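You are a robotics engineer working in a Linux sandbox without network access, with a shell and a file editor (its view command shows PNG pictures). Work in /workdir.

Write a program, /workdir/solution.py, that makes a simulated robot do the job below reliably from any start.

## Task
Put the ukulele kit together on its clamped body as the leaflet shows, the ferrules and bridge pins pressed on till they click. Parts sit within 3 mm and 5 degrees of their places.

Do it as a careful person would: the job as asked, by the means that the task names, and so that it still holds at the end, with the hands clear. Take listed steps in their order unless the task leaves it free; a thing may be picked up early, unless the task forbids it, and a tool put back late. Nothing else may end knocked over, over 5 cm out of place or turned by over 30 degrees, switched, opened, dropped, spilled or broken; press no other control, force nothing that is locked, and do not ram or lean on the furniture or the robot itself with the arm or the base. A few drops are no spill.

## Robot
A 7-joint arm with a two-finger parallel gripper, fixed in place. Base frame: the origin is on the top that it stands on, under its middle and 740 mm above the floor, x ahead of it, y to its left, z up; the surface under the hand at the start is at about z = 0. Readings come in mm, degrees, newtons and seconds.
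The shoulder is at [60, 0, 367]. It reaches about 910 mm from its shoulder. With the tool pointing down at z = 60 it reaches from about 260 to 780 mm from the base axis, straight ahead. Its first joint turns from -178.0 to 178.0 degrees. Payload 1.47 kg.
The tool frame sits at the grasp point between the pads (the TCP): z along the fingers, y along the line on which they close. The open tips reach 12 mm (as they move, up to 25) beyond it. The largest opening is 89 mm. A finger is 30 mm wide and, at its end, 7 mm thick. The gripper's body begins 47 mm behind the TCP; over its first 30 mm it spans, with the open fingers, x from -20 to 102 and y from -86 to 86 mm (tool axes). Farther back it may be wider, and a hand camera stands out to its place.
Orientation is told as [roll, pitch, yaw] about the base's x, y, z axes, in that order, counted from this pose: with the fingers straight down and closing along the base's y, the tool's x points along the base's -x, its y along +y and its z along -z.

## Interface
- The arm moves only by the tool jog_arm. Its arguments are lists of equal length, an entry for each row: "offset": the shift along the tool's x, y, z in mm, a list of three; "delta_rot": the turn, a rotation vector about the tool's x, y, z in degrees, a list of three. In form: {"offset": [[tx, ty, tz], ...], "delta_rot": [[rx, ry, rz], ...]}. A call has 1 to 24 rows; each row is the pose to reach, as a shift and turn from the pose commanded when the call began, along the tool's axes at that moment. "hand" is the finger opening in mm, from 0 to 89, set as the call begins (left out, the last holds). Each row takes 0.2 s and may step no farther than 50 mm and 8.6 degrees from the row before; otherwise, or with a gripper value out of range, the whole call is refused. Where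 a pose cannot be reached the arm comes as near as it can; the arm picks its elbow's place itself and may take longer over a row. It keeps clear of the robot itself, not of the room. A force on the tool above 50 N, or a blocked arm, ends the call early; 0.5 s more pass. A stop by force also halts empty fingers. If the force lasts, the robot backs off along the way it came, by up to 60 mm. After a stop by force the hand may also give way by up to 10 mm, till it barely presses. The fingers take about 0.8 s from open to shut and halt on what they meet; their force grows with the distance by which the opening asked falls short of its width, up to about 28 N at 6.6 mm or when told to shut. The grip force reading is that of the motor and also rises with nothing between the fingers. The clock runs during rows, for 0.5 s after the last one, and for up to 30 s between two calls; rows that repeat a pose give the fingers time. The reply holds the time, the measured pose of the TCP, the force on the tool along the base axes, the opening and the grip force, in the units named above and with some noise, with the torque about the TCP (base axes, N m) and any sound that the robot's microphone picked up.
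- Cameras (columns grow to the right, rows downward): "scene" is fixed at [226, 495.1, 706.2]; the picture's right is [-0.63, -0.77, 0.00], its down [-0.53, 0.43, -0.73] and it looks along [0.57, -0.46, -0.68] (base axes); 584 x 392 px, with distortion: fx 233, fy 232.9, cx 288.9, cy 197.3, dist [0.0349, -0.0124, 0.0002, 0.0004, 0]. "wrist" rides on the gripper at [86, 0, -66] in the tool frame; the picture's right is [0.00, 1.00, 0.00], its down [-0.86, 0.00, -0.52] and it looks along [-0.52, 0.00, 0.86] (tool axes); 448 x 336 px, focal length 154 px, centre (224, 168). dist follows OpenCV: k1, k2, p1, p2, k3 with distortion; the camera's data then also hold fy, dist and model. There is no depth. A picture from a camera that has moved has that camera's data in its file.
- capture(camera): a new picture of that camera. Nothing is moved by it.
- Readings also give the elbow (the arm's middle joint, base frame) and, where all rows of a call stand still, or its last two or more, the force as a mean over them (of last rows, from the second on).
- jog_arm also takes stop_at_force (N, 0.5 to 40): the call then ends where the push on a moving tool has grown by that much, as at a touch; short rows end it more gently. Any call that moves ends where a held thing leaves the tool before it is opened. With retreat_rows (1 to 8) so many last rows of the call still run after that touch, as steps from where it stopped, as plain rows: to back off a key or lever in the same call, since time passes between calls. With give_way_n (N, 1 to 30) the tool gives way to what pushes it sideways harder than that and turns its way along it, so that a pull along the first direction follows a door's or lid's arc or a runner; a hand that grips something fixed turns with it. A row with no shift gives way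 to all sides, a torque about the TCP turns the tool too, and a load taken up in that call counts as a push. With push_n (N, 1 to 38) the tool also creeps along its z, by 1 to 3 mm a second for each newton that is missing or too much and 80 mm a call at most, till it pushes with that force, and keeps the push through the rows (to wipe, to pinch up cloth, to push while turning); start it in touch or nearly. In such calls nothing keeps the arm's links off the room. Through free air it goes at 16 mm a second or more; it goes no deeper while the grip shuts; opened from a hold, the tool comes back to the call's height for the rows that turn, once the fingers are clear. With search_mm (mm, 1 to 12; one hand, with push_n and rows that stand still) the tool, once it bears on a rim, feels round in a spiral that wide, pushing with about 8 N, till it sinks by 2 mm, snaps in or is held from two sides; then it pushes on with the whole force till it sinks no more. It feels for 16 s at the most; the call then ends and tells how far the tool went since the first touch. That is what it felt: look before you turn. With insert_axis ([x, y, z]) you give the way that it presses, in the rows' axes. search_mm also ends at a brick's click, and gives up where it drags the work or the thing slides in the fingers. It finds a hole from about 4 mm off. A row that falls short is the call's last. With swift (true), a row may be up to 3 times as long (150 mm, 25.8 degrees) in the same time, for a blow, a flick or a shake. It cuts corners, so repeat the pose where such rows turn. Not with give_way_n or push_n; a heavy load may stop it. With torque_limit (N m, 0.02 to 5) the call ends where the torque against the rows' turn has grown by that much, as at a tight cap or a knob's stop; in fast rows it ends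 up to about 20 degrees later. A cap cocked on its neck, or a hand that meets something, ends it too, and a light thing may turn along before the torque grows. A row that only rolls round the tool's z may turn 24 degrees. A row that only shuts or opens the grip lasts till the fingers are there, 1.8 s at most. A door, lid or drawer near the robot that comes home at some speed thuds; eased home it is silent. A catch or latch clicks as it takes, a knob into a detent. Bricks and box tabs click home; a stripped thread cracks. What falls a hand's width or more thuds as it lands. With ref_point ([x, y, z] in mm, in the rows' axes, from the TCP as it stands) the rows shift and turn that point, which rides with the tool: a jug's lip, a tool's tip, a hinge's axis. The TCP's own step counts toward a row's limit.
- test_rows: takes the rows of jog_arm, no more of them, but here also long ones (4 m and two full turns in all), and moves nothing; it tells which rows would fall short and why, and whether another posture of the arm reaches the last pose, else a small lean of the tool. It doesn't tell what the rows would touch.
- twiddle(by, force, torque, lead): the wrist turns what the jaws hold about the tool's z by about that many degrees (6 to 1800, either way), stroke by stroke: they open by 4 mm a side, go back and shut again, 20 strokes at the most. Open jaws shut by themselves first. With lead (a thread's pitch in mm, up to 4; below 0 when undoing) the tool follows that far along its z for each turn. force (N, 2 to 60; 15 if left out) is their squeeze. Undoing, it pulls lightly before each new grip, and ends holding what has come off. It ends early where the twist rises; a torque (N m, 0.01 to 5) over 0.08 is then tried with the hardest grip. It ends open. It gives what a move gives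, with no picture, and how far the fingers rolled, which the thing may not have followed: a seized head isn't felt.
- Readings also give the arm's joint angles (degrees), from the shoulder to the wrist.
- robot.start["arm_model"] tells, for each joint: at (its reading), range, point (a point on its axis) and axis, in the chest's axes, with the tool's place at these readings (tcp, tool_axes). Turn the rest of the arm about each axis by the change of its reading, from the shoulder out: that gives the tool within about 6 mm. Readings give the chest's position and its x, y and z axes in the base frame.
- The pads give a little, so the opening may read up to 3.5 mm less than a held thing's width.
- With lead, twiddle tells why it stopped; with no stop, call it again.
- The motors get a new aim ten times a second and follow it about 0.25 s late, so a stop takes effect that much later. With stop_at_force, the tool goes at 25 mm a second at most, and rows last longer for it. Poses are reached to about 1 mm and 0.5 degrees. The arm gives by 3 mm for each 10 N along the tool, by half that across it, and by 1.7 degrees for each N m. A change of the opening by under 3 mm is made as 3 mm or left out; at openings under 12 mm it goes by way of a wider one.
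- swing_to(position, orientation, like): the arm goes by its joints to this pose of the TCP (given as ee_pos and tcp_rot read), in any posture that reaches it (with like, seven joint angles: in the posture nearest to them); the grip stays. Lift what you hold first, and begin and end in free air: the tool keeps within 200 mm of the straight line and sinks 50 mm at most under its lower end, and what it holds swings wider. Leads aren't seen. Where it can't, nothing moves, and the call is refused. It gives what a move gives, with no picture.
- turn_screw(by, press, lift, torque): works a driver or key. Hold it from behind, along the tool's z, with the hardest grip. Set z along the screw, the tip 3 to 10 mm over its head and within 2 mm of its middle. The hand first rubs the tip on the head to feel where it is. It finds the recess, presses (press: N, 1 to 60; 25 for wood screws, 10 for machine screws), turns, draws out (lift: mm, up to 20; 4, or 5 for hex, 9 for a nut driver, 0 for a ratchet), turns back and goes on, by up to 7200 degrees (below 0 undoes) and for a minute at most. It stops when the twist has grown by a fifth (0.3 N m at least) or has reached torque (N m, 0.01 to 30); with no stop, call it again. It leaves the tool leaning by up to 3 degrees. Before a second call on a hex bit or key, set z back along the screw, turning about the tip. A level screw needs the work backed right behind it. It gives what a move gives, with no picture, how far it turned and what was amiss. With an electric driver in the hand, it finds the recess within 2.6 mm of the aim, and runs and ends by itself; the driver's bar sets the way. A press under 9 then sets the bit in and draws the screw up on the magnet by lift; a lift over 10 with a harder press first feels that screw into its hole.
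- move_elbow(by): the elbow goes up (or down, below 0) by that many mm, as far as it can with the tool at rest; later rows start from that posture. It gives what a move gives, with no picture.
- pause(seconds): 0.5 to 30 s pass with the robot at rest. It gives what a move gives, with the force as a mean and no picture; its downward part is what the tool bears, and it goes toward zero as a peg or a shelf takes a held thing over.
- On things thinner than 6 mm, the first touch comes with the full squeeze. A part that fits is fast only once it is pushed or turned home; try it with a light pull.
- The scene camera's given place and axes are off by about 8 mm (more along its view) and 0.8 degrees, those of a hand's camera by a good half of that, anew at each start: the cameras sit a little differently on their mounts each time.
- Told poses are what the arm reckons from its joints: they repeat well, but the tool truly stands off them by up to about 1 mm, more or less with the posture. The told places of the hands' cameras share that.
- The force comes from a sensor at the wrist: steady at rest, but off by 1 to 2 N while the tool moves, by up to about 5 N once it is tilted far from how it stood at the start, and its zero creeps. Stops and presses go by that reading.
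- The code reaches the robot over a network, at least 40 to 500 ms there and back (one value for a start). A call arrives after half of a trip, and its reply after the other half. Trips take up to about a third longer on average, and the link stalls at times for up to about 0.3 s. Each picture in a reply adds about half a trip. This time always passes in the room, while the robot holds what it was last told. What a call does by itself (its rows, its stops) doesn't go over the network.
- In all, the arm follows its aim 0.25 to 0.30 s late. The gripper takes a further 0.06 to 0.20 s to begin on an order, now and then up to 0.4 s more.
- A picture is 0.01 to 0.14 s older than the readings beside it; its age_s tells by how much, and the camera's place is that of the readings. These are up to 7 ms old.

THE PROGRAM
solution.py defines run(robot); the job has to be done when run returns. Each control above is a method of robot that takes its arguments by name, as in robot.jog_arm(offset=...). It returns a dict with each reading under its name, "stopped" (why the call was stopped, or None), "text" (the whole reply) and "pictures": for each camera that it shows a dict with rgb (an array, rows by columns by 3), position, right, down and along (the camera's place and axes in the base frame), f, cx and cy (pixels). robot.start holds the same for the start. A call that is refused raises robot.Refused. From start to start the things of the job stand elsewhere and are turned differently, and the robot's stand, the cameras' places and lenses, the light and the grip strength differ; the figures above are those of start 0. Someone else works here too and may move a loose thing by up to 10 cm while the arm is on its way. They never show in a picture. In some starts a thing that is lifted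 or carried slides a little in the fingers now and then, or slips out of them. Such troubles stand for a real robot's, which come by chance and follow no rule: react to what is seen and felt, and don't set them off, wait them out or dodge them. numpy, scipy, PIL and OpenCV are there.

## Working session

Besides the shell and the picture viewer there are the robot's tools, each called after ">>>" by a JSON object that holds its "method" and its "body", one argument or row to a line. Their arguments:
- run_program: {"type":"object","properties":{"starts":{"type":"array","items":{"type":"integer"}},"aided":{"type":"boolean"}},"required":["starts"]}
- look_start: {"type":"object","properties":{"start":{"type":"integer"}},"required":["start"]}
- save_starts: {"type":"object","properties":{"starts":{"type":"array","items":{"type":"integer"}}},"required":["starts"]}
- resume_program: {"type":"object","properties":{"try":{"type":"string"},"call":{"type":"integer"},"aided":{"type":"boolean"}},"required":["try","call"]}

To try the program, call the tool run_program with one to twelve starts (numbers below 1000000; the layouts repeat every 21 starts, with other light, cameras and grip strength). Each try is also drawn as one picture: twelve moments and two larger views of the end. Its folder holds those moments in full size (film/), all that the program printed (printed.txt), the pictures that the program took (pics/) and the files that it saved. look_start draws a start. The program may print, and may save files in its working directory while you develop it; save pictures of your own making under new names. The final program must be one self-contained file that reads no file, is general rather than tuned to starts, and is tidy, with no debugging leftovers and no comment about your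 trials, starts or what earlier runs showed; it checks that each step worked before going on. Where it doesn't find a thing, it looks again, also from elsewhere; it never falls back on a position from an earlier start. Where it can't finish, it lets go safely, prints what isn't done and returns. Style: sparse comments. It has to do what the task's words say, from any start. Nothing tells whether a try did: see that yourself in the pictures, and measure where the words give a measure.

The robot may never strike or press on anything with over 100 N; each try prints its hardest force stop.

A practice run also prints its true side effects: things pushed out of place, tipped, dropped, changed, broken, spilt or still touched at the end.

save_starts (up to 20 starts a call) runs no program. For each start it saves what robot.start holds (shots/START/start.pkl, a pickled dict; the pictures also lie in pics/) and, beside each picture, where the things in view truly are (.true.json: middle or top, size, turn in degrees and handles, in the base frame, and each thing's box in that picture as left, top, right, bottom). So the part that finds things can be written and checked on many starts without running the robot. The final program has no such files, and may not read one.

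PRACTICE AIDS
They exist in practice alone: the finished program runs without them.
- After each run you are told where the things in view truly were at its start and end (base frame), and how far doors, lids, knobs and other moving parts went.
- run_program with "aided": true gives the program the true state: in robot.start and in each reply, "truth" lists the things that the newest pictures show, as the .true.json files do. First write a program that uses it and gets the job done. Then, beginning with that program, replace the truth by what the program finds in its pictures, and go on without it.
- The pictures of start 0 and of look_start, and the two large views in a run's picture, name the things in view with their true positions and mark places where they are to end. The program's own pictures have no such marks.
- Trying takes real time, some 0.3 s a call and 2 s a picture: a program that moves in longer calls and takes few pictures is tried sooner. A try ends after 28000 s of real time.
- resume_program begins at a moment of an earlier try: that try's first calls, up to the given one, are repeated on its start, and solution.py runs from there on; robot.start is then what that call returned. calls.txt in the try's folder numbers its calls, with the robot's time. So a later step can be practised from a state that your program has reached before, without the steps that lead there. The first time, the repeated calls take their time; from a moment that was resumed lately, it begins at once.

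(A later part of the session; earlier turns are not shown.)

```bash
cd /workdir; cat src/p1_base.py src/p3_vision.py
```

```text
"""Assembles the soprano ukulele kit in the leaflet's order.

Lengths are in mm and angles in degrees. A pose is a 4 x 4 matrix. Every part has its origin on its
top face. The body's origin is the middle of the sound hole, with x towards the tail.
"""
import contextlib
import functools
import itertools
import math
from collections import defaultdict, namedtuple

import cv2
import numpy as np
from scipy.interpolate import CubicSpline
from scipy.ndimage import gaussian_filter1d, map_coordinates
from scipy.spatial.transform import Rotation

X, Y, Z = np.eye(3)


class Trouble(Exception):
    """A step cannot go on as planned."""


class Dropped(Trouble):
    """The held part has left the fingers."""


class Moved(Trouble):
    """A thing is not where it was believed to be."""


class Missing(Trouble):
    """A search has found nothing."""


class Unreachable(Trouble):
    """The arm finds no way to a pose."""


# ---------------------------------------------------------------- poses

def at(x=0.0, y=0.0, z=0.0, yaw=0.0):
    pose = turn(Z * yaw)
    pose[:3, 3] = x, y, z
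    return pose


def turn(rotvec):
    pose = np.eye(4)
    pose[:3, :3] = cv2.Rodrigues(np.radians(np.asarray(rotvec, float)))[0]
    return pose


def twist(six):
    return at(*six[:3]) @ turn(six[3:6])


def inv(pose):
    out = np.eye(4)
    out[:3, :3] = pose[:3, :3].T
    out[:3, 3] = -pose[:3, 3] @ pose[:3, :3]
    return out


def apply(pose, points):
    return np.asarray(points, float) @ pose[:3, :3].T + pose[:3, 3]


def rotvec_of(pose):
    return Rotation.from_matrix(pose[:3, :3]).as_rotvec(degrees=True)


def yaw_of(pose):
    return np.degrees(np.arctan2(pose[1, 0] - pose[0, 1], pose[0, 0] + pose[1, 1]))


def tilt_of(pose):
    return np.degrees(np.arccos(np.clip(pose[2, 2], -1, 1)))


def levelled(pose):
    return at(*pose[:3, 3], yaw_of(pose))


def level_about(pose, point):
    return at(*apply(pose, point), yaw_of(pose)) @ at(*-np.array(point, float))


def gap(a, b):
    """Distance and angle between two poses."""
    step = inv(a) @ b
    return np.linalg.norm(step[:3, 3]), np.linalg.norm(rotvec_of(step))


def wrap(angle):
    return (angle + 180) % 360 - 180


def unit(v):
    return v / np.maximum(np.linalg.norm(v, axis=-1, keepdims=True), 1e-9)


def distinct(points, apart):
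    """The points without those that lie near an earlier one."""
    out = []
    for point in points:
        if all(np.linalg.norm(point - other) > apart for other in out):
            out.append(point)
    return out


def ramp(value, low, high):
    return np.clip((value - low) / (high - low), 0, 1)


Box = namedtuple("Box", "pose half")


def box(x, y, z, pose=np.eye(4)):
    spans = np.array([x, y, z], float)
    return Box(pose @ at(*spans.mean(1)), np.abs(spans[:, 1] - spans[:, 0]) / 2)


def moved(pose, boxes):
    return [Box(pose @ b.pose, b.half) for b in boxes]


def grown(boxes, margin):
    return [Box(b.pose, b.half + margin) for b in boxes]


def top_of(b):
    return b.pose[2, 3] + np.abs(b.pose[2, :3]) @ b.half


def box_distance(boxes, points):
    """Signed distance from each point to the nearest box."""
    nearest = np.full(len(points), np.inf)
    for b in boxes:
        out = np.abs((points - b.pose[:3, 3]) @ b.pose[:3, :3]) - b.half
        nearest = np.minimum(nearest, np.linalg.norm(np.maximum(out, 0), axis=1) + np.minimum(out.max(1), 0))
    return nearest


def hidden_by(boxes, eye, points):
    hidden = np.zeros(len(points), bool)
    for b in boxes:
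        start = apply(inv(b.pose), eye)
        way = apply(inv(b.pose), points) - start + 1e-9
        near, far = (-b.half - start) / way, (b.half - start) / way
        enter, leave = np.minimum(near, far).max(1), np.maximum(near, far).min(1)
        hidden |= (enter < leave) & (enter < 1) & (leave > 0)
    return hidden


# ---------------------------------------------------------------- the gripper

DOWN = turn(Y * 180)


def tip_depth(opening):
    """How far the fingertips reach beyond the TCP."""
    return np.interp(opening, [0, 8, 20, 30, 40, 60, 75, 89], [24.7, 25.2, 25.5, 25.2, 24.3, 21.0, 17.2, 12.3])


def hand_boxes(opening):
    tip, half = tip_depth(opening), opening / 2
    boxes = [box((-21, 21), (-52, 52), (-77, -47))]
    for side in (1, -1):
        boxes += [box((-15, 15), (side * half, side * (half + 7)), (tip - 22, tip)),
                  box((-15, 15), (side * half, side * (half + 14)), (tip - 40, tip - 22)),
                  box((-15, 15), (side * half, side * (half + 27)), (tip - 50, tip - 40)),
                  box((-13, 13), (side * half, side * (half + 38)), (tip - 80, tip - 50))]
    return boxes


# ---------------------------------------------------------------- seeing

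def camera_pose(picture):
    pose = at(*picture["position"])
    u, _, vt = np.linalg.svd(np.array([picture["right"], picture["down"], picture["along"]]).T)
    pose[:3, :3] = u @ vt
    return pose


class View:
    """A picture with its camera's pose and the things that are known to block its sight."""

    def __init__(self, picture, correction=np.eye(4)):
        self.rgb = picture["rgb"].astype(np.float32)
        self.light = (self.rgb / 255) ** 2.2
        self.focal = picture["f"]
        self.centre = np.array([picture["cx"], picture["cy"]]) - 0.5
        self.distortion = picture.get("dist", (0, 0))
        self.size = np.array(self.rgb.shape[1::-1])
        self.told = camera_pose(picture)
        self.pose = self.told @ correction
        self.tool, self.hand, self.blockers, self.tones = None, [], [], {}

    def pixels(self, local):
        flat = local[..., :2] / np.maximum(local[..., 2:], 1)
        r2 = np.minimum((flat ** 2).sum(-1, keepdims=True), 4)
        return flat * (1 + self.distortion[0] * r2 + self.distortion[1] * r2 ** 2) * self.focal + self.centre

    def sees(self, points, margin=3):
        local = apply(inv(self.pose), points)
        uv = self.pixels(local)
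        seen = (local[:, 2] > 15) & (uv >= margin).all(1) & (uv <= self.size - 1 - margin).all(1)
        seen[seen] = ~hidden_by(self.blockers, self.pose[:3, 3], points[seen])
        return seen

    def sample(self, image, points):
        uv = self.pixels(apply(inv(self.pose), points)).astype(np.float32)
        grid = uv.reshape(-1, uv.shape[-2], 2)
        out = cv2.remap(image, grid[..., 0], grid[..., 1], cv2.INTER_LINEAR, borderMode=cv2.BORDER_REPLICATE)
        return out.reshape(*uv.shape[:-1], -1)

    def tone(self, name):
        """How much each pixel looks like that material, by its colour relative to the table top."""
        if name not in self.tones:
            log = np.log(cv2.GaussianBlur(self.rgb, (0, 0), 0.6) + 4)
            hues = np.dstack([log[..., 0] - log[..., 2], log[..., 0] - log[..., 1], log.mean(2)])
            lit = hues[hues[..., 2] > min(3.6, np.median(hues[..., 2]) - 0.01)]
            table = lit[lit[:, 0] < np.percentile(lit[:, 0], 3) + 0.15]
            self.tones[name] = tone_map(hues - np.median(table, axis=0).astype(np.float32), name)
        return self.tones[name]

    def trace(self, group, pose):
        """The visible samples: their points, what lies beyond, their pixels and outward normals in the picture."""
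        camera = inv(pose) @ self.pose
        point, along = group["point"], group["along"]
        sight = unit(camera[:3, 3] - point)
        face, wall = (sight * group["face"]).sum(1) > 0, (sight * group["wall"]).sum(1) > 0
        flank = unit(np.cross(along, sight)) * group["radius"][:, None]
        is_round = group["radius"] != 0
        outward = np.where(is_round[:, None], flank, np.where(face[:, None], group["wall"], group["face"]))
        point = point + flank
        use = (is_round | np.where(group["rim"], face, face != wall)) & self.sees(apply(pose, point), 5)
        point, along, outward, beyond = point[use], along[use], outward[use], group["beyond"][use]
        uv, ahead, beside = (self.pixels(apply(inv(camera), point + 0.1 * way)) for way in (0, along, outward))
        normal = unit(ahead - uv)[:, ::-1] * (-1, 1)
        return point, beyond, uv, normal * np.sign(((beside - uv) * normal).sum(1))[:, None]

    def contrast(self, group, pose, tone):
        """How much more of the tone there is just inside the model's outline than just outside."""
        _, beyond, uv, normal = self.trace(group, pose)
        uv, normal = uv[beyond == EITHER], normal[beyond == EITHER]
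        if len(uv) < 10:
            return np.nan
        inside, outside = (map_coordinates(self.tone(tone), (uv + way * normal).T[::-1], order=1) for way in (-2, 2))
        return np.mean(inside - outside)

    def match(self, group, pose, reach):
        """Finds the picture's edge beside each visible sample; errors are in pixels, outwards."""
        point, beyond, uv, normal = self.trace(group, pose)
        if not len(point):
            return None
        camera, tangent = inv(pose) @ self.pose, normal[:, ::-1] * (-1, 1)
        local = apply(inv(camera), point)
        steps = np.arange(-reach - 2, reach + 2.01, 0.25)
        profile = 0
        for aside in (-0.7, 0, 0.7):
            grid = ((uv + aside * tangent)[:, None] + normal[:, None] * steps[:, None]).astype(np.float32)
            profile = profile + cv2.remap(self.light, grid[..., 0], grid[..., 1], cv2.INTER_CUBIC,
                                          borderMode=cv2.BORDER_REPLICATE) / 3
        fall = -4 * gaussian_filter1d(255 * np.maximum(profile, 0) ** (1 / 2.2), 2.4, axis=1, order=1)
        strength = np.linalg.norm(fall, axis=2)
        peak = np.zeros(strength.shape, bool)
        peak[:, 1:-1] = (strength[:, 1:-1] >= strength[:, 2:]) & (strength[:, 1:-1] > strength[:, :-2])
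        merit = strength * peak * (fall.sum(2) * beyond[:, None] >= 0) * (np.abs(steps) <= reach + 0.25)
        rows = np.arange(len(uv))
        best = (merit * np.exp(-0.85 * (steps / reach) ** 2)).argmax(1)

        # Blur mixes light, not grey levels, so the edge is placed in linear light.
        slope = np.linalg.norm(gaussian_filter1d(profile, 2.4, axis=1, order=1), axis=2)
        near = np.abs(np.arange(len(steps)) - best[:, None]) <= 3
        top = np.clip((slope * near).argmax(1), 1, len(steps) - 2)
        a, b, c = (slope[rows, top + k] for k in (-1, 0, 1))
        error = steps[top] + 0.25 * np.clip(0.5 * (a - c) / np.minimum(a - 2 * b + c, -1e-9), -1, 1)

        pull = np.c_[normal, -(normal * local[:, :2]).sum(1) / local[:, 2]] * self.focal / local[:, 2:]
        contrast = merit[rows, best]
        return Match(error, contrast ** 2 / (contrast ** 2 + 30), np.sign(fall[rows, best].sum(1)),
                     point, pull @ camera[:3, :3].T, -np.c_[pull, np.radians(np.cross(local, pull))])

    def support(self, group, pose, tolerance=0.8):
        """The number of visible samples, and how many of them lie on an edge."""
        found = self.match(group, pose, 2)
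        if found is None:
            return 0, 0
        return len(found.error), int(((np.abs(found.error) < tolerance) & (found.weight > 0.35)).sum())


Match = namedtuple("Match", "error weight sign point pull camera_pull")
Fit = namedtuple("Fit", "pose share close count doubt correction")

LEVEL, ON_TABLE, ASKEW = (3, 3, 0.05, 0.05, 0.05, 10), (8, 8, 1.0, 0.1, 0.1, 5), (8, 8, 8, 5, 5, 5)
FINE, WIDE = (3, 2, 1.5, 1.5), (8, 6, 4, 3, 2, 1.5, 1.5)


def refine(group, views, guess, spread=ON_TABLE, reaches=FINE, pivot=(0, 0, 0), calibrate=False):
    """Fits an edge model to the views. spread is the guess's uncertainty along and about its own axes.

    The arm's reckoning drifts as it moves, so the result holds where the last view was taken.
    With calibrate, the camera's offset on its mount is fitted too.
    """
    apart = [50 if calibrate else gap(view.told, views[-1].told)[0] for view in views]
    slack = np.outer(np.clip(apart, 0.1, 200), (0.005,) * 3 + (0.001,) * 3)
    mount = (5,) * 3 + (0.5,) * 3 if calibrate else (1e-3,) * 6
    prior = np.r_[spread, 0.15, mount, slack.ravel()] ** -2.0
    state, normal = np.zeros(len(prior)), np.diag(prior)
    pivot = np.array(pivot, float)
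    poses = [view.pose for view in views]

    def posed():
        for k, view in enumerate(views):
            view.pose = poses[k] @ twist(state[7:13] + state[13 + 6 * k:19 + 6 * k])
        return guess @ at(*pivot) @ twist(state) @ at(*-pivot)

    for reach in reaches:
        pose, rows, errors, weights = posed(), [], [], []
        for k, view in enumerate(views):
            found = view.match(group, pose, reach)
            if found is not None:
                row = np.zeros((len(found.error), len(prior)))
                row[:, :7] = np.c_[found.pull, np.radians(np.cross(found.point - pivot, found.pull)), found.sign]
                row[:, 7:13] = row[:, 13 + 6 * k:19 + 6 * k] = found.camera_pull
                rows.append(row)
                errors.append(found.error - found.sign * state[6])
                weights.append(found.weight / 0.4 ** 2)
        if not rows:
            break
        rows, errors, weights = np.concatenate(rows), np.concatenate(errors), np.concatenate(weights)
        step = np.zeros(len(prior))
        for scale in reach / np.array([1, 2, 3, 4, 5]):
            weighted = rows.T * (weights / (1 + ((errors - rows @ step) / scale) ** 2))
            normal = weighted @ rows + np.diag(prior)
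            step = np.linalg.solve(normal, weighted @ errors - prior * state)
        state += step
    pose = posed()
    count, good = np.sum([view.support(group, pose) for view in views], axis=0)
    close = support(group, views, pose, 0.4)
    for view, original in zip(views, poses):
        view.pose = original
    return Fit(pose, good / max(count, 1), close, count, np.sqrt(np.diag(np.linalg.inv(normal)))[:6], twist(state[7:13]))


def support(group, views, pose, tolerance=0.8):
    count, good = np.sum([view.support(group, pose, tolerance) for view in views], axis=0)
    return good / max(count, 1)


def measure(part, views, guess, reaches=FINE, pivot=(0, 0, 0)):
    """Fits a part that most likely lies level, but may lie askew."""
    small = part.name in FALLEN
    fit = refine(part.edges, views, level_about(guess, pivot), LEVEL if small else ON_TABLE, reaches, pivot)
    if fit.share < 0.85 and not small:
        other = refine(part.edges, views, guess, ASKEW, reaches[:2] + reaches, pivot)
        rise = np.ptp(np.array(part.outline) @ other.pose[2, :2])
        if other.share > fit.share + 0.06 and rise > 5.5 and other.pose[2, 3] > depth_of(part) - 3:
            return other
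    return fit._replace(pose=level_about(fit.pose, pivot))


def tone_map(colours, tone):
    warm, red, bright = np.moveaxis(colours, -1, 0)
    thing, mahogany = ramp(warm, 0.1, 0.35), ramp(red, 0.5, 0.68)
    if tone == "mahogany":
        return mahogany
    if tone == "rosewood":
        return ramp(warm, 0.2, 0.42) * ramp(warm, 0.95, 0.75) * (0.5 + 0.5 * ramp(bright, 0.1, -0.3))
    if tone == "spruce":
        return 0.5 * ramp(warm - red, 0.1, 0.45) * (1 - mahogany) + 0.5 * ramp(bright, -0.6, 0.4)
    if tone == "maple":
        return thing * (1 - mahogany) * (0.5 + 0.5 * ramp(bright, -0.6, -0.1))
    if tone == "beech":
        return 0.5 * thing + 0.5 * ramp(warm, 0.6, 0.9) * (1 - mahogany)
    if tone == "grey":
        return bright
    if tone == "carving":
        return ramp(cv2.GaussianBlur(np.abs(bright - cv2.GaussianBlur(bright, (0, 0), 2)), (0, 0), 1), 0.02, 0.1)
    if tone == "brass":
        return ramp(warm - red, 0.6, 0.9)
    # Where wood borders on the table top, their blend has the colour of bone.
    near = np.ones((5, 5), np.uint8)
    blend = ramp(cv2.dilate(warm, near), 0.6, 0.75) * ramp(cv2.erode(warm, near), 0.2, 0.08)
    return ramp(warm, 0.08, 0.2) * ramp(warm, 0.7, 0.55) * ramp(bright, -0.3, 0.1) * (1 - blend)


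def top_view(views, tone, frame, half, cell):
    """The tone on the frame's plane, from whichever view sees each cell best; NaN where none does."""
    u, v = (np.arange(-h, h + 1e-6, cell) for h in half)
    ground = apply(frame, np.stack(np.meshgrid(u, v, [0.0]), -1)[:, :, 0])
    out, best = np.full(ground.shape[:2], np.nan, np.float32), np.full(ground.shape[:2], np.inf)
    for view in views:
        distance = np.linalg.norm(ground - view.pose[:3, 3], axis=2)
        better = view.sees(ground.reshape(-1, 3), 1).reshape(best.shape) & (distance < best)
        out[better] = view.sample(view.tone(tone), ground)[..., 0][better]
        best[better] = distance[better]
    return out


def candidates(part, views, frame, half, cell=2.0, count=4, margin=10.0):
    """Level poses on the frame's plane where the part's footprint stands out, best first."""
    tone = top_view(views, part.tone, frame, half, cell)
    known = ~np.isnan(tone)
    tone = np.where(known, tone, 0.3).astype(np.float32)
    outline = np.array(part.outline, float)
    middle = (outline.min(0) + outline.max(0)) / 2
    radii = np.linalg.norm(outline - middle, axis=1)
    size = int((radii.max() + margin) / cell) + 2
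    is_round = len(outline) > 8 and np.ptp(radii) < 1
    score, angle = np.full(tone.shape, -1.0, np.float32), np.zeros(tone.shape)
    for yaw in np.arange(0, 360, 360 if is_round else np.clip(np.degrees(2.5 * cell / radii.max()), 3, 15)):
        inside = np.zeros((2 * size + 1,) * 2, np.uint8)
        corners = (outline - middle) @ at(yaw=yaw)[:2, :2].T / cell + size
        cv2.fillPoly(inside, [np.round(corners * 16).astype(np.int32)], 1, shift=4)
        around = (cv2.distanceTransform(1 - inside, cv2.DIST_L2, 3) * cell <= margin) & (inside == 0)
        core = (cv2.distanceTransform(inside, cv2.DIST_L2, 3) * cell <= 2.5 * margin) & (inside == 1)
        response = cv2.filter2D(tone, -1, (core / core.sum() - around / around.sum()).astype(np.float32),
                                borderType=cv2.BORDER_REPLICATE)
        angle[response > score] = yaw
        score = np.maximum(score, response)
    found = []
    for _ in range(count):
        row, column = np.unravel_index(score.argmax(), score.shape)
        pose = frame @ at(column * cell - half[0], row * cell - half[1], 0, angle[row, column]) @ at(*-middle)
        found.append((float(score[row, column]), pose))
        cv2.circle(score, (int(column), int(row)), int(min(radii.max(), 40) / cell) + 1, -1.0, -1)
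    return found


def specks(tone, views, frame, half, cell=2.0):
    """How much a small thing of that tone stands out on the frame's plane, in all views that see the place."""
    scores = []
    for view in views:
        picture = top_view([view], tone, frame, half, cell)
        seen = (~np.isnan(picture)).astype(np.float32)
        core, around = (cv2.GaussianBlur(np.nan_to_num(picture), (0, 0), size / cell)
                        / (cv2.GaussianBlur(seen, (0, 0), size / cell) + 1e-6) for size in (2, 10))
        scores.append(np.where(seen > 0, core - around, np.inf))
    score = np.min(scores, axis=0) * np.where(np.isfinite(scores).sum(0) > 1, 1, 0.6)
    return np.where(np.isfinite(score), score, 0)


def petals(radius, angle):
    """The rosette's carving, as a wave with twelve periods round it."""
    return np.cos(2 * np.pi * (radius - 10.7) / 7.5) * np.exp(12j * angle) * (radius >= 8) * (radius < 19.5)


def carving_angle(view, pose):
    """How far the rosette's petals are turned from the pose's x axis."""
    radii, angles = np.arange(8, 19.5, 0.5)[:, None], np.radians(np.arange(0, 360, 2.0))
    grey = view.sample(view.rgb.mean(2), apply(pose, radii[..., None] * np.c_[np.cos(angles), np.sin(angles), 0 * angles]))
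    return np.degrees(np.angle(np.sum(grey[..., 0] * petals(radii, angles)))) / 12


def carving_lead(views, frame, half, cell=1.5):
    """(score, pose) of the place on the frame's plane that looks most like the rosette's carving."""
    x, y = np.meshgrid(*[np.arange(-14, 15) * cell] * 2)
    wave = petals(np.hypot(x, y), np.arctan2(y, x))
    greys = [np.nan_to_num(top_view([view], "grey", frame, half, cell)) for view in views]
    score = np.max([np.hypot(cv2.filter2D(grey, -1, wave.real), cv2.filter2D(grey, -1, wave.imag)) for grey in greys], 0)
    row, column = np.unravel_index(score.argmax(), score.shape)
    return min(6 * score.max() / np.abs(wave).sum(), 0.9), frame @ at(column * cell - half[0], row * cell - half[1])
```

```bash
cd /workdir; cat t2.py; cat ed.py; cat t14.py t17.py; cat ol.py | head -60; cat lg.sh
```

```text
from t17 import *
over=at(z=-40)@turn(X*180)@turn(Y*-1.53)
def model(p):
    G={}
    xs=np.arange(-175,-40,3.); 
    G['shaft']=join(*(edges([(x,0,p['zc']) for x in xs],X,Y,radius=s*(p['r0']+p['r1']*xs/178)) for s in (1,-1)))
    G['back']=mirrored(path([(x+p['bx']*(x<-280),y-p['by']*(y>0)) for x,y in HEAD_HALF[1:]],p['bz'],2.5,face=-Z))
    G['tail']=mirrored(path([(p['tx'],0),(p['tx'],p['ty']),(0,7),(0,p['fy'])],-40,2,face=-Z,rim=True))
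    G['key']=join(*(placed(at(x+p['kx'],y/17.1*p['ky'],p['kz'])@turn(X*180),block(p['ka'],p['kb'],p['kh'],3.5,beyond=DARKER)) for x,y in POSTS))
    G['gear']=join(*(placed(at(x+p['gx'],y,p['gz'])@turn(X*180),block(p['ga'],p['gb'],p['gh'],3.5,beyond=DARKER)) for x,y in POSTS))
    return G
p=dict(zc=0,r0=21,r1=4,bx=1,by=2,bz=-19,tx=17,ty=11,fy=13,kx=5,ky=43.5,kz=-26,ka=8.5,kb=6,kh=6,gx=0,gz=-28,ga=9,gb=8,gh=7)
own=dict(zc='shaft',r0='shaft',r1='shaft',bx='back',by='back',bz='back',tx='tail',ty='tail',fy='tail',kx='key',ky='key',kz='key',ka='key',kb='key',kh='key',gx='gear',gz='gear',ga='gear',gb='gear',gh='gear')
data=[]
for s,c,yaw in ((15,(605,-6),-159),(3,(400,278),-99),(8,(434,414),-99),(11,(411,-406),130)):
    vs=[v for k in (0,1) for v in kept(f'041_start{s}','largeneck',k)['views']]
    if s!=15: vs+=kept(f'041_start{s}','faceneck',0)['views']
    data.append([vs,at(*c,42.3,yaw)@at(140)])
def score(g): 
    t=0;n=0
    for vs,P in data:
        for v in vs:
            m=v.match(g,P@over,2)
            if m is not None: t+=(m.weight*np.exp(-(m.error/.7)**2)).sum(); n+=len(m.error)
    return t/n
for it in range(4):
    G=model(p)
    for d in data:
        f=refine(placed(over,join(*G.values())),d[0],d[1],(5,5,5,5,2,3),WIDE if it==0 else FINE,(-140,0,0)); d[1]=f.pose
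        if it==3: print(round(f.share,2),f.count,apply(f.pose,(-140,0,-20)),rotvec_of(at(yaw=-yaw_of(f.pose))@f.pose),round(yaw_of(f.pose),1),{k:round(support(g,d[0],f.pose@over),2) for k,g in G.items()})
    for k in p:
        st=(1,.6,.4,.3)[it]
        p[k]=round(max((p[k]+e for e in (0,-st,st)),key=lambda x:score(model({**p,k:x})[own[k]])),1)
    print(p)
pickle.dump([d[1] for d in data],open('neckdown.pkl','wb'))
def sub(f, a, b):
    f='/workdir/src/'+f+'.py'; s=open(f).read(); assert s.count(a)==1, (f, s.count(a), a); open(f,'w').write(s.replace(a,b))
def cut(f, a, b, new):
    f='/workdir/src/'+f+'.py'; s=open(f).read(); assert s.count(a)==1,(f,a,s.count(a)); i=s.index(a); j=s.index(b,i+1) if b else len(s); open(f,'w').write(s[:i]+new+s[j:])
from ol import *
import sys,time
class FakeArm:
    def can_reach(self,p,o): return True
def job(bodypose,done):
    j=Job.__new__(Job); j.where={}; j.stock={}; j.missed=[]; j.barred=[]; j.arm=FakeArm(); j.load=[]
    j.note_body(bodypose); j.where['leaflet']=LEAFLET,bodypose@at(-130,205,-65.7)
    for s in leaflet()[:done]: j.where[s.name]=s.part,j.pose_of(s.base)@s.seat
    return j
import ol; ol.note=lambda *a:None
if __name__=='__main__':
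  body=at(303,-93,65.7,-135); j=job(body,2); rng=np.random.default_rng(0)
  lie=FALLEN['ferrule']
  for y in (63,56,50,47,34,28,21):
    row=''
    for x in range(-380,-60,16):
        boxes=j.obstacles('x'); p=apply(body,(x,y,0)); floor=9 if box_distance(moved(body,JIG[:2]),np.array([[*p[:2],5]]))[0]<0 else 0
        if box_distance(boxes,np.array([[*p[:2],floor+7]]))[0]<5.5: row+='#'; continue
        j.where['x']=lie,at(*p[:2],floor+depth_of(lie),rng.uniform(0,360))
        c=j.choose('x',any_grips(lie)); row+='.' if c.cost<1e3 else 'X'
    print(f'{y:3d}',row,flush=True)
# make_out over kept close views with truth
from ol import *
import ol,os,re
ol.note=lambda *a:None
NAMES={'saddle':(SADDLE,'bone saddle'),'nut':(NUT,'bone nut'),'bridgepin':(PIN,'bridge pin'),'ferrule':(FERRULE,'brass')}
def load(f):
    d=pickle.load(open(f,'rb')); vs=[]
    for x in d['views']:
        v=View.__new__(View); v.__dict__.update(x); v.rgb=v.rgb.astype(np.float32); v.light=(v.rgb/255)**2.2; v.tones={}; v.blockers=[Box(*b) for b in v.blockers]; v.hand=[Box(*b) for b in x.get('hand',[])]; vs.append(v)
    d['views']=vs; return d
def bench():
    j=Job.__new__(Job); j.where={}; j.stock={}; j.blanks=[]; return j
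def cases(kind,runs=('020','022','034','038')):
    seen=[]
    for f in sorted(glob.glob(f'runs/*/k*_small{kind}*.pkl')):
        if f[5:8] not in runs: continue
        d=load(f); key=(f.split('/')[1],*np.round(d['place']/6))
        if key in seen: continue
        seen.append(key)
        t=[x for x in d.get('truth') or [] if x[0].startswith(NAMES[kind][1]) and np.linalg.norm(np.array(x[1])-d['place'])<16]
        yield f,d,(t[0] if t else None)
if __name__=='__main__':
    kind=sys.argv[1]; part=NAMES[kind][0]; neg=[]
    for f,d,t in cases(kind):
        m,b=bench().make_out(kind,part,d['views'],d['place'])
        tag=f[5:].replace('_start',':').split('_')[0]
        if t is None:
            if m>0.3: print('   neg',tag,round(m,2),b[0] is part,b[1][:3,3].round())
            neg.append(m); continue
        if not b: print(tag,'none',t[1:]); continue
        c=apply(b[1],b[0].boxes[0].pose[:3,3])
        print(tag,round(m,2),'up' if b[0] is part else 'down',(c-t[1]).round(1),round(yaw_of(b[1])),t[1:])
    print('negatives',len(neg))
# offline helpers
import pickle,glob,sys
exec(''.join(open('/workdir/src/'+f+'.py').read() for f in 'p1_base p2_kit p2b_steps p3_vision p4_arm p5_job p6_job'.split()))
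from mont import mont
np.set_printoptions(suppress=True,precision=2,linewidth=200)
HE={'005_start3':[-1.93,-2.5,1.63,.08,-.11,-.4],'004_start3':[-1.93,-2.5,1.63,.08,-.11,-.4],'006_start18':[1.06,1.43,-.77,-.05,-.03,.05]}
def old(run,pat):
    out=[]
    for f in sorted(glob.glob(f'/workdir/runs/{run}/{pat}.pkl')):
        x=pickle.load(open(f,'rb')); v=View(x['pic'],twist(HE[run])); v.name=f.split('/')[-1][:-4]
        T=at(*x['ee']); T[:3,:3]=Rotation.from_euler('xyz',x['rot'],degrees=True).as_matrix(); v.tool=T@DOWN
        v.blockers=moved(v.tool,grown(hand_boxes(89),1.5)); out.append(v)
    return out
def ortho(v,frame,xr,yr,s,ticks=0,gain=1):
    xs=np.arange(xr[0],xr[1],1/s);ys=np.arange(yr[1],yr[0],-1/s)
    g=apply(frame,np.stack(np.meshgrid(xs,ys,[0.]),-1)[:,:,0])
    uv=v.pixels(apply(inv(v.pose),g)).astype(np.float32)
    im=cv2.remap(v.rgb[:,:,::-1].astype(np.uint8),uv[...,0],uv[...,1],cv2.INTER_CUBIC)
    if gain!=1: im=(255*(im/255.)**(1/gain)).astype(np.uint8)
    if ticks:
        for x in range(int(np.ceil(xr[0]/ticks))*ticks,int(xr[1]),ticks):
            for y in range(int(np.ceil(yr[0]/ticks))*ticks,int(yr[1]),ticks):
                cv2.circle(im,(int(round((x-xr[0])*s)),int(round((yr[1]-y)*s))),1,(0,255,0),-1)
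    return im
def overlay(v,items,s=4,crop=None,gain=1):
    im=cv2.resize(v.rgb[:,:,::-1].astype(np.uint8),None,fx=s,fy=s,interpolation=cv2.INTER_CUBIC)
    if gain!=1: im=(255*(im/255.)**(1/gain)).astype(np.uint8)
    allp=[]
    for group,pose in items:
        m=v.match(group,pose,2)
        if m is None: continue
        uv=v.pixels(apply(inv(v.pose)@pose,m.point)); allp.append(uv)
        for p,e,w in zip(uv,m.error,m.weight):
            cv2.circle(im,tuple(int(round(c*16)) for c in (p+.5)*s-.5),16,(0,255,0) if abs(e)<.8 and w>.35 else (0,0,255),-1,cv2.LINE_AA,4)
    if crop is not None:
        if np.isscalar(crop): crop=(crop,crop)
        if len(crop)==2:
            a=np.concatenate(allp) if allp else np.array([[224,168]]); c=(a.min(0)+a.max(0))/2; crop=(c[0]-crop[0]/2,c[1]-crop[1]/2,*crop)
        x,y,w,h=[int(k) for k in crop]; x=int(np.clip(x,0,448-w)); y=int(np.clip(y,0,336-h)); im=im[y*s:(y+h)*s,x*s:(x+w)*s]
    return im
def kept(run,name,k=-1):
    f=sorted(glob.glob(f'/workdir/runs/{run}/k*_{name}.pkl'))[k]; d=pickle.load(open(f,'rb')); vs=[]
    for x in d['views']:
        v=View.__new__(View); v.__dict__.update(x); v.rgb=v.rgb.astype(np.float32); v.light=(v.rgb/255)**2.2; v.tones={}; v.blockers=[Box(*b) for b in v.blockers]; v.hand=[Box(*b) for b in x.get('hand',[])]; vs.append(v)
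    d['views']=vs; return d
def delta(a,b):
    d=inv(a)@b; return np.r_[d[:3,3],rotvec_of(d)]
def note(*a): print(*a)
def keep(*a,**k): pass

def truth_near(p): return None
DEV={}
def truth_neck(s): return None
# usage: lg.sh run_start [awk step regex]
sed 's/np.float64//g; s/array//g; s/  */ /g; s/\[ /[/g; s/-0\.00/0/g; s/0\.00/0/g' /workdir/runs/$1/log.txt | cut -c1-${W:-170} | awk -v r="${2:-.}" '/=====/{p=($0~r)} p'
```

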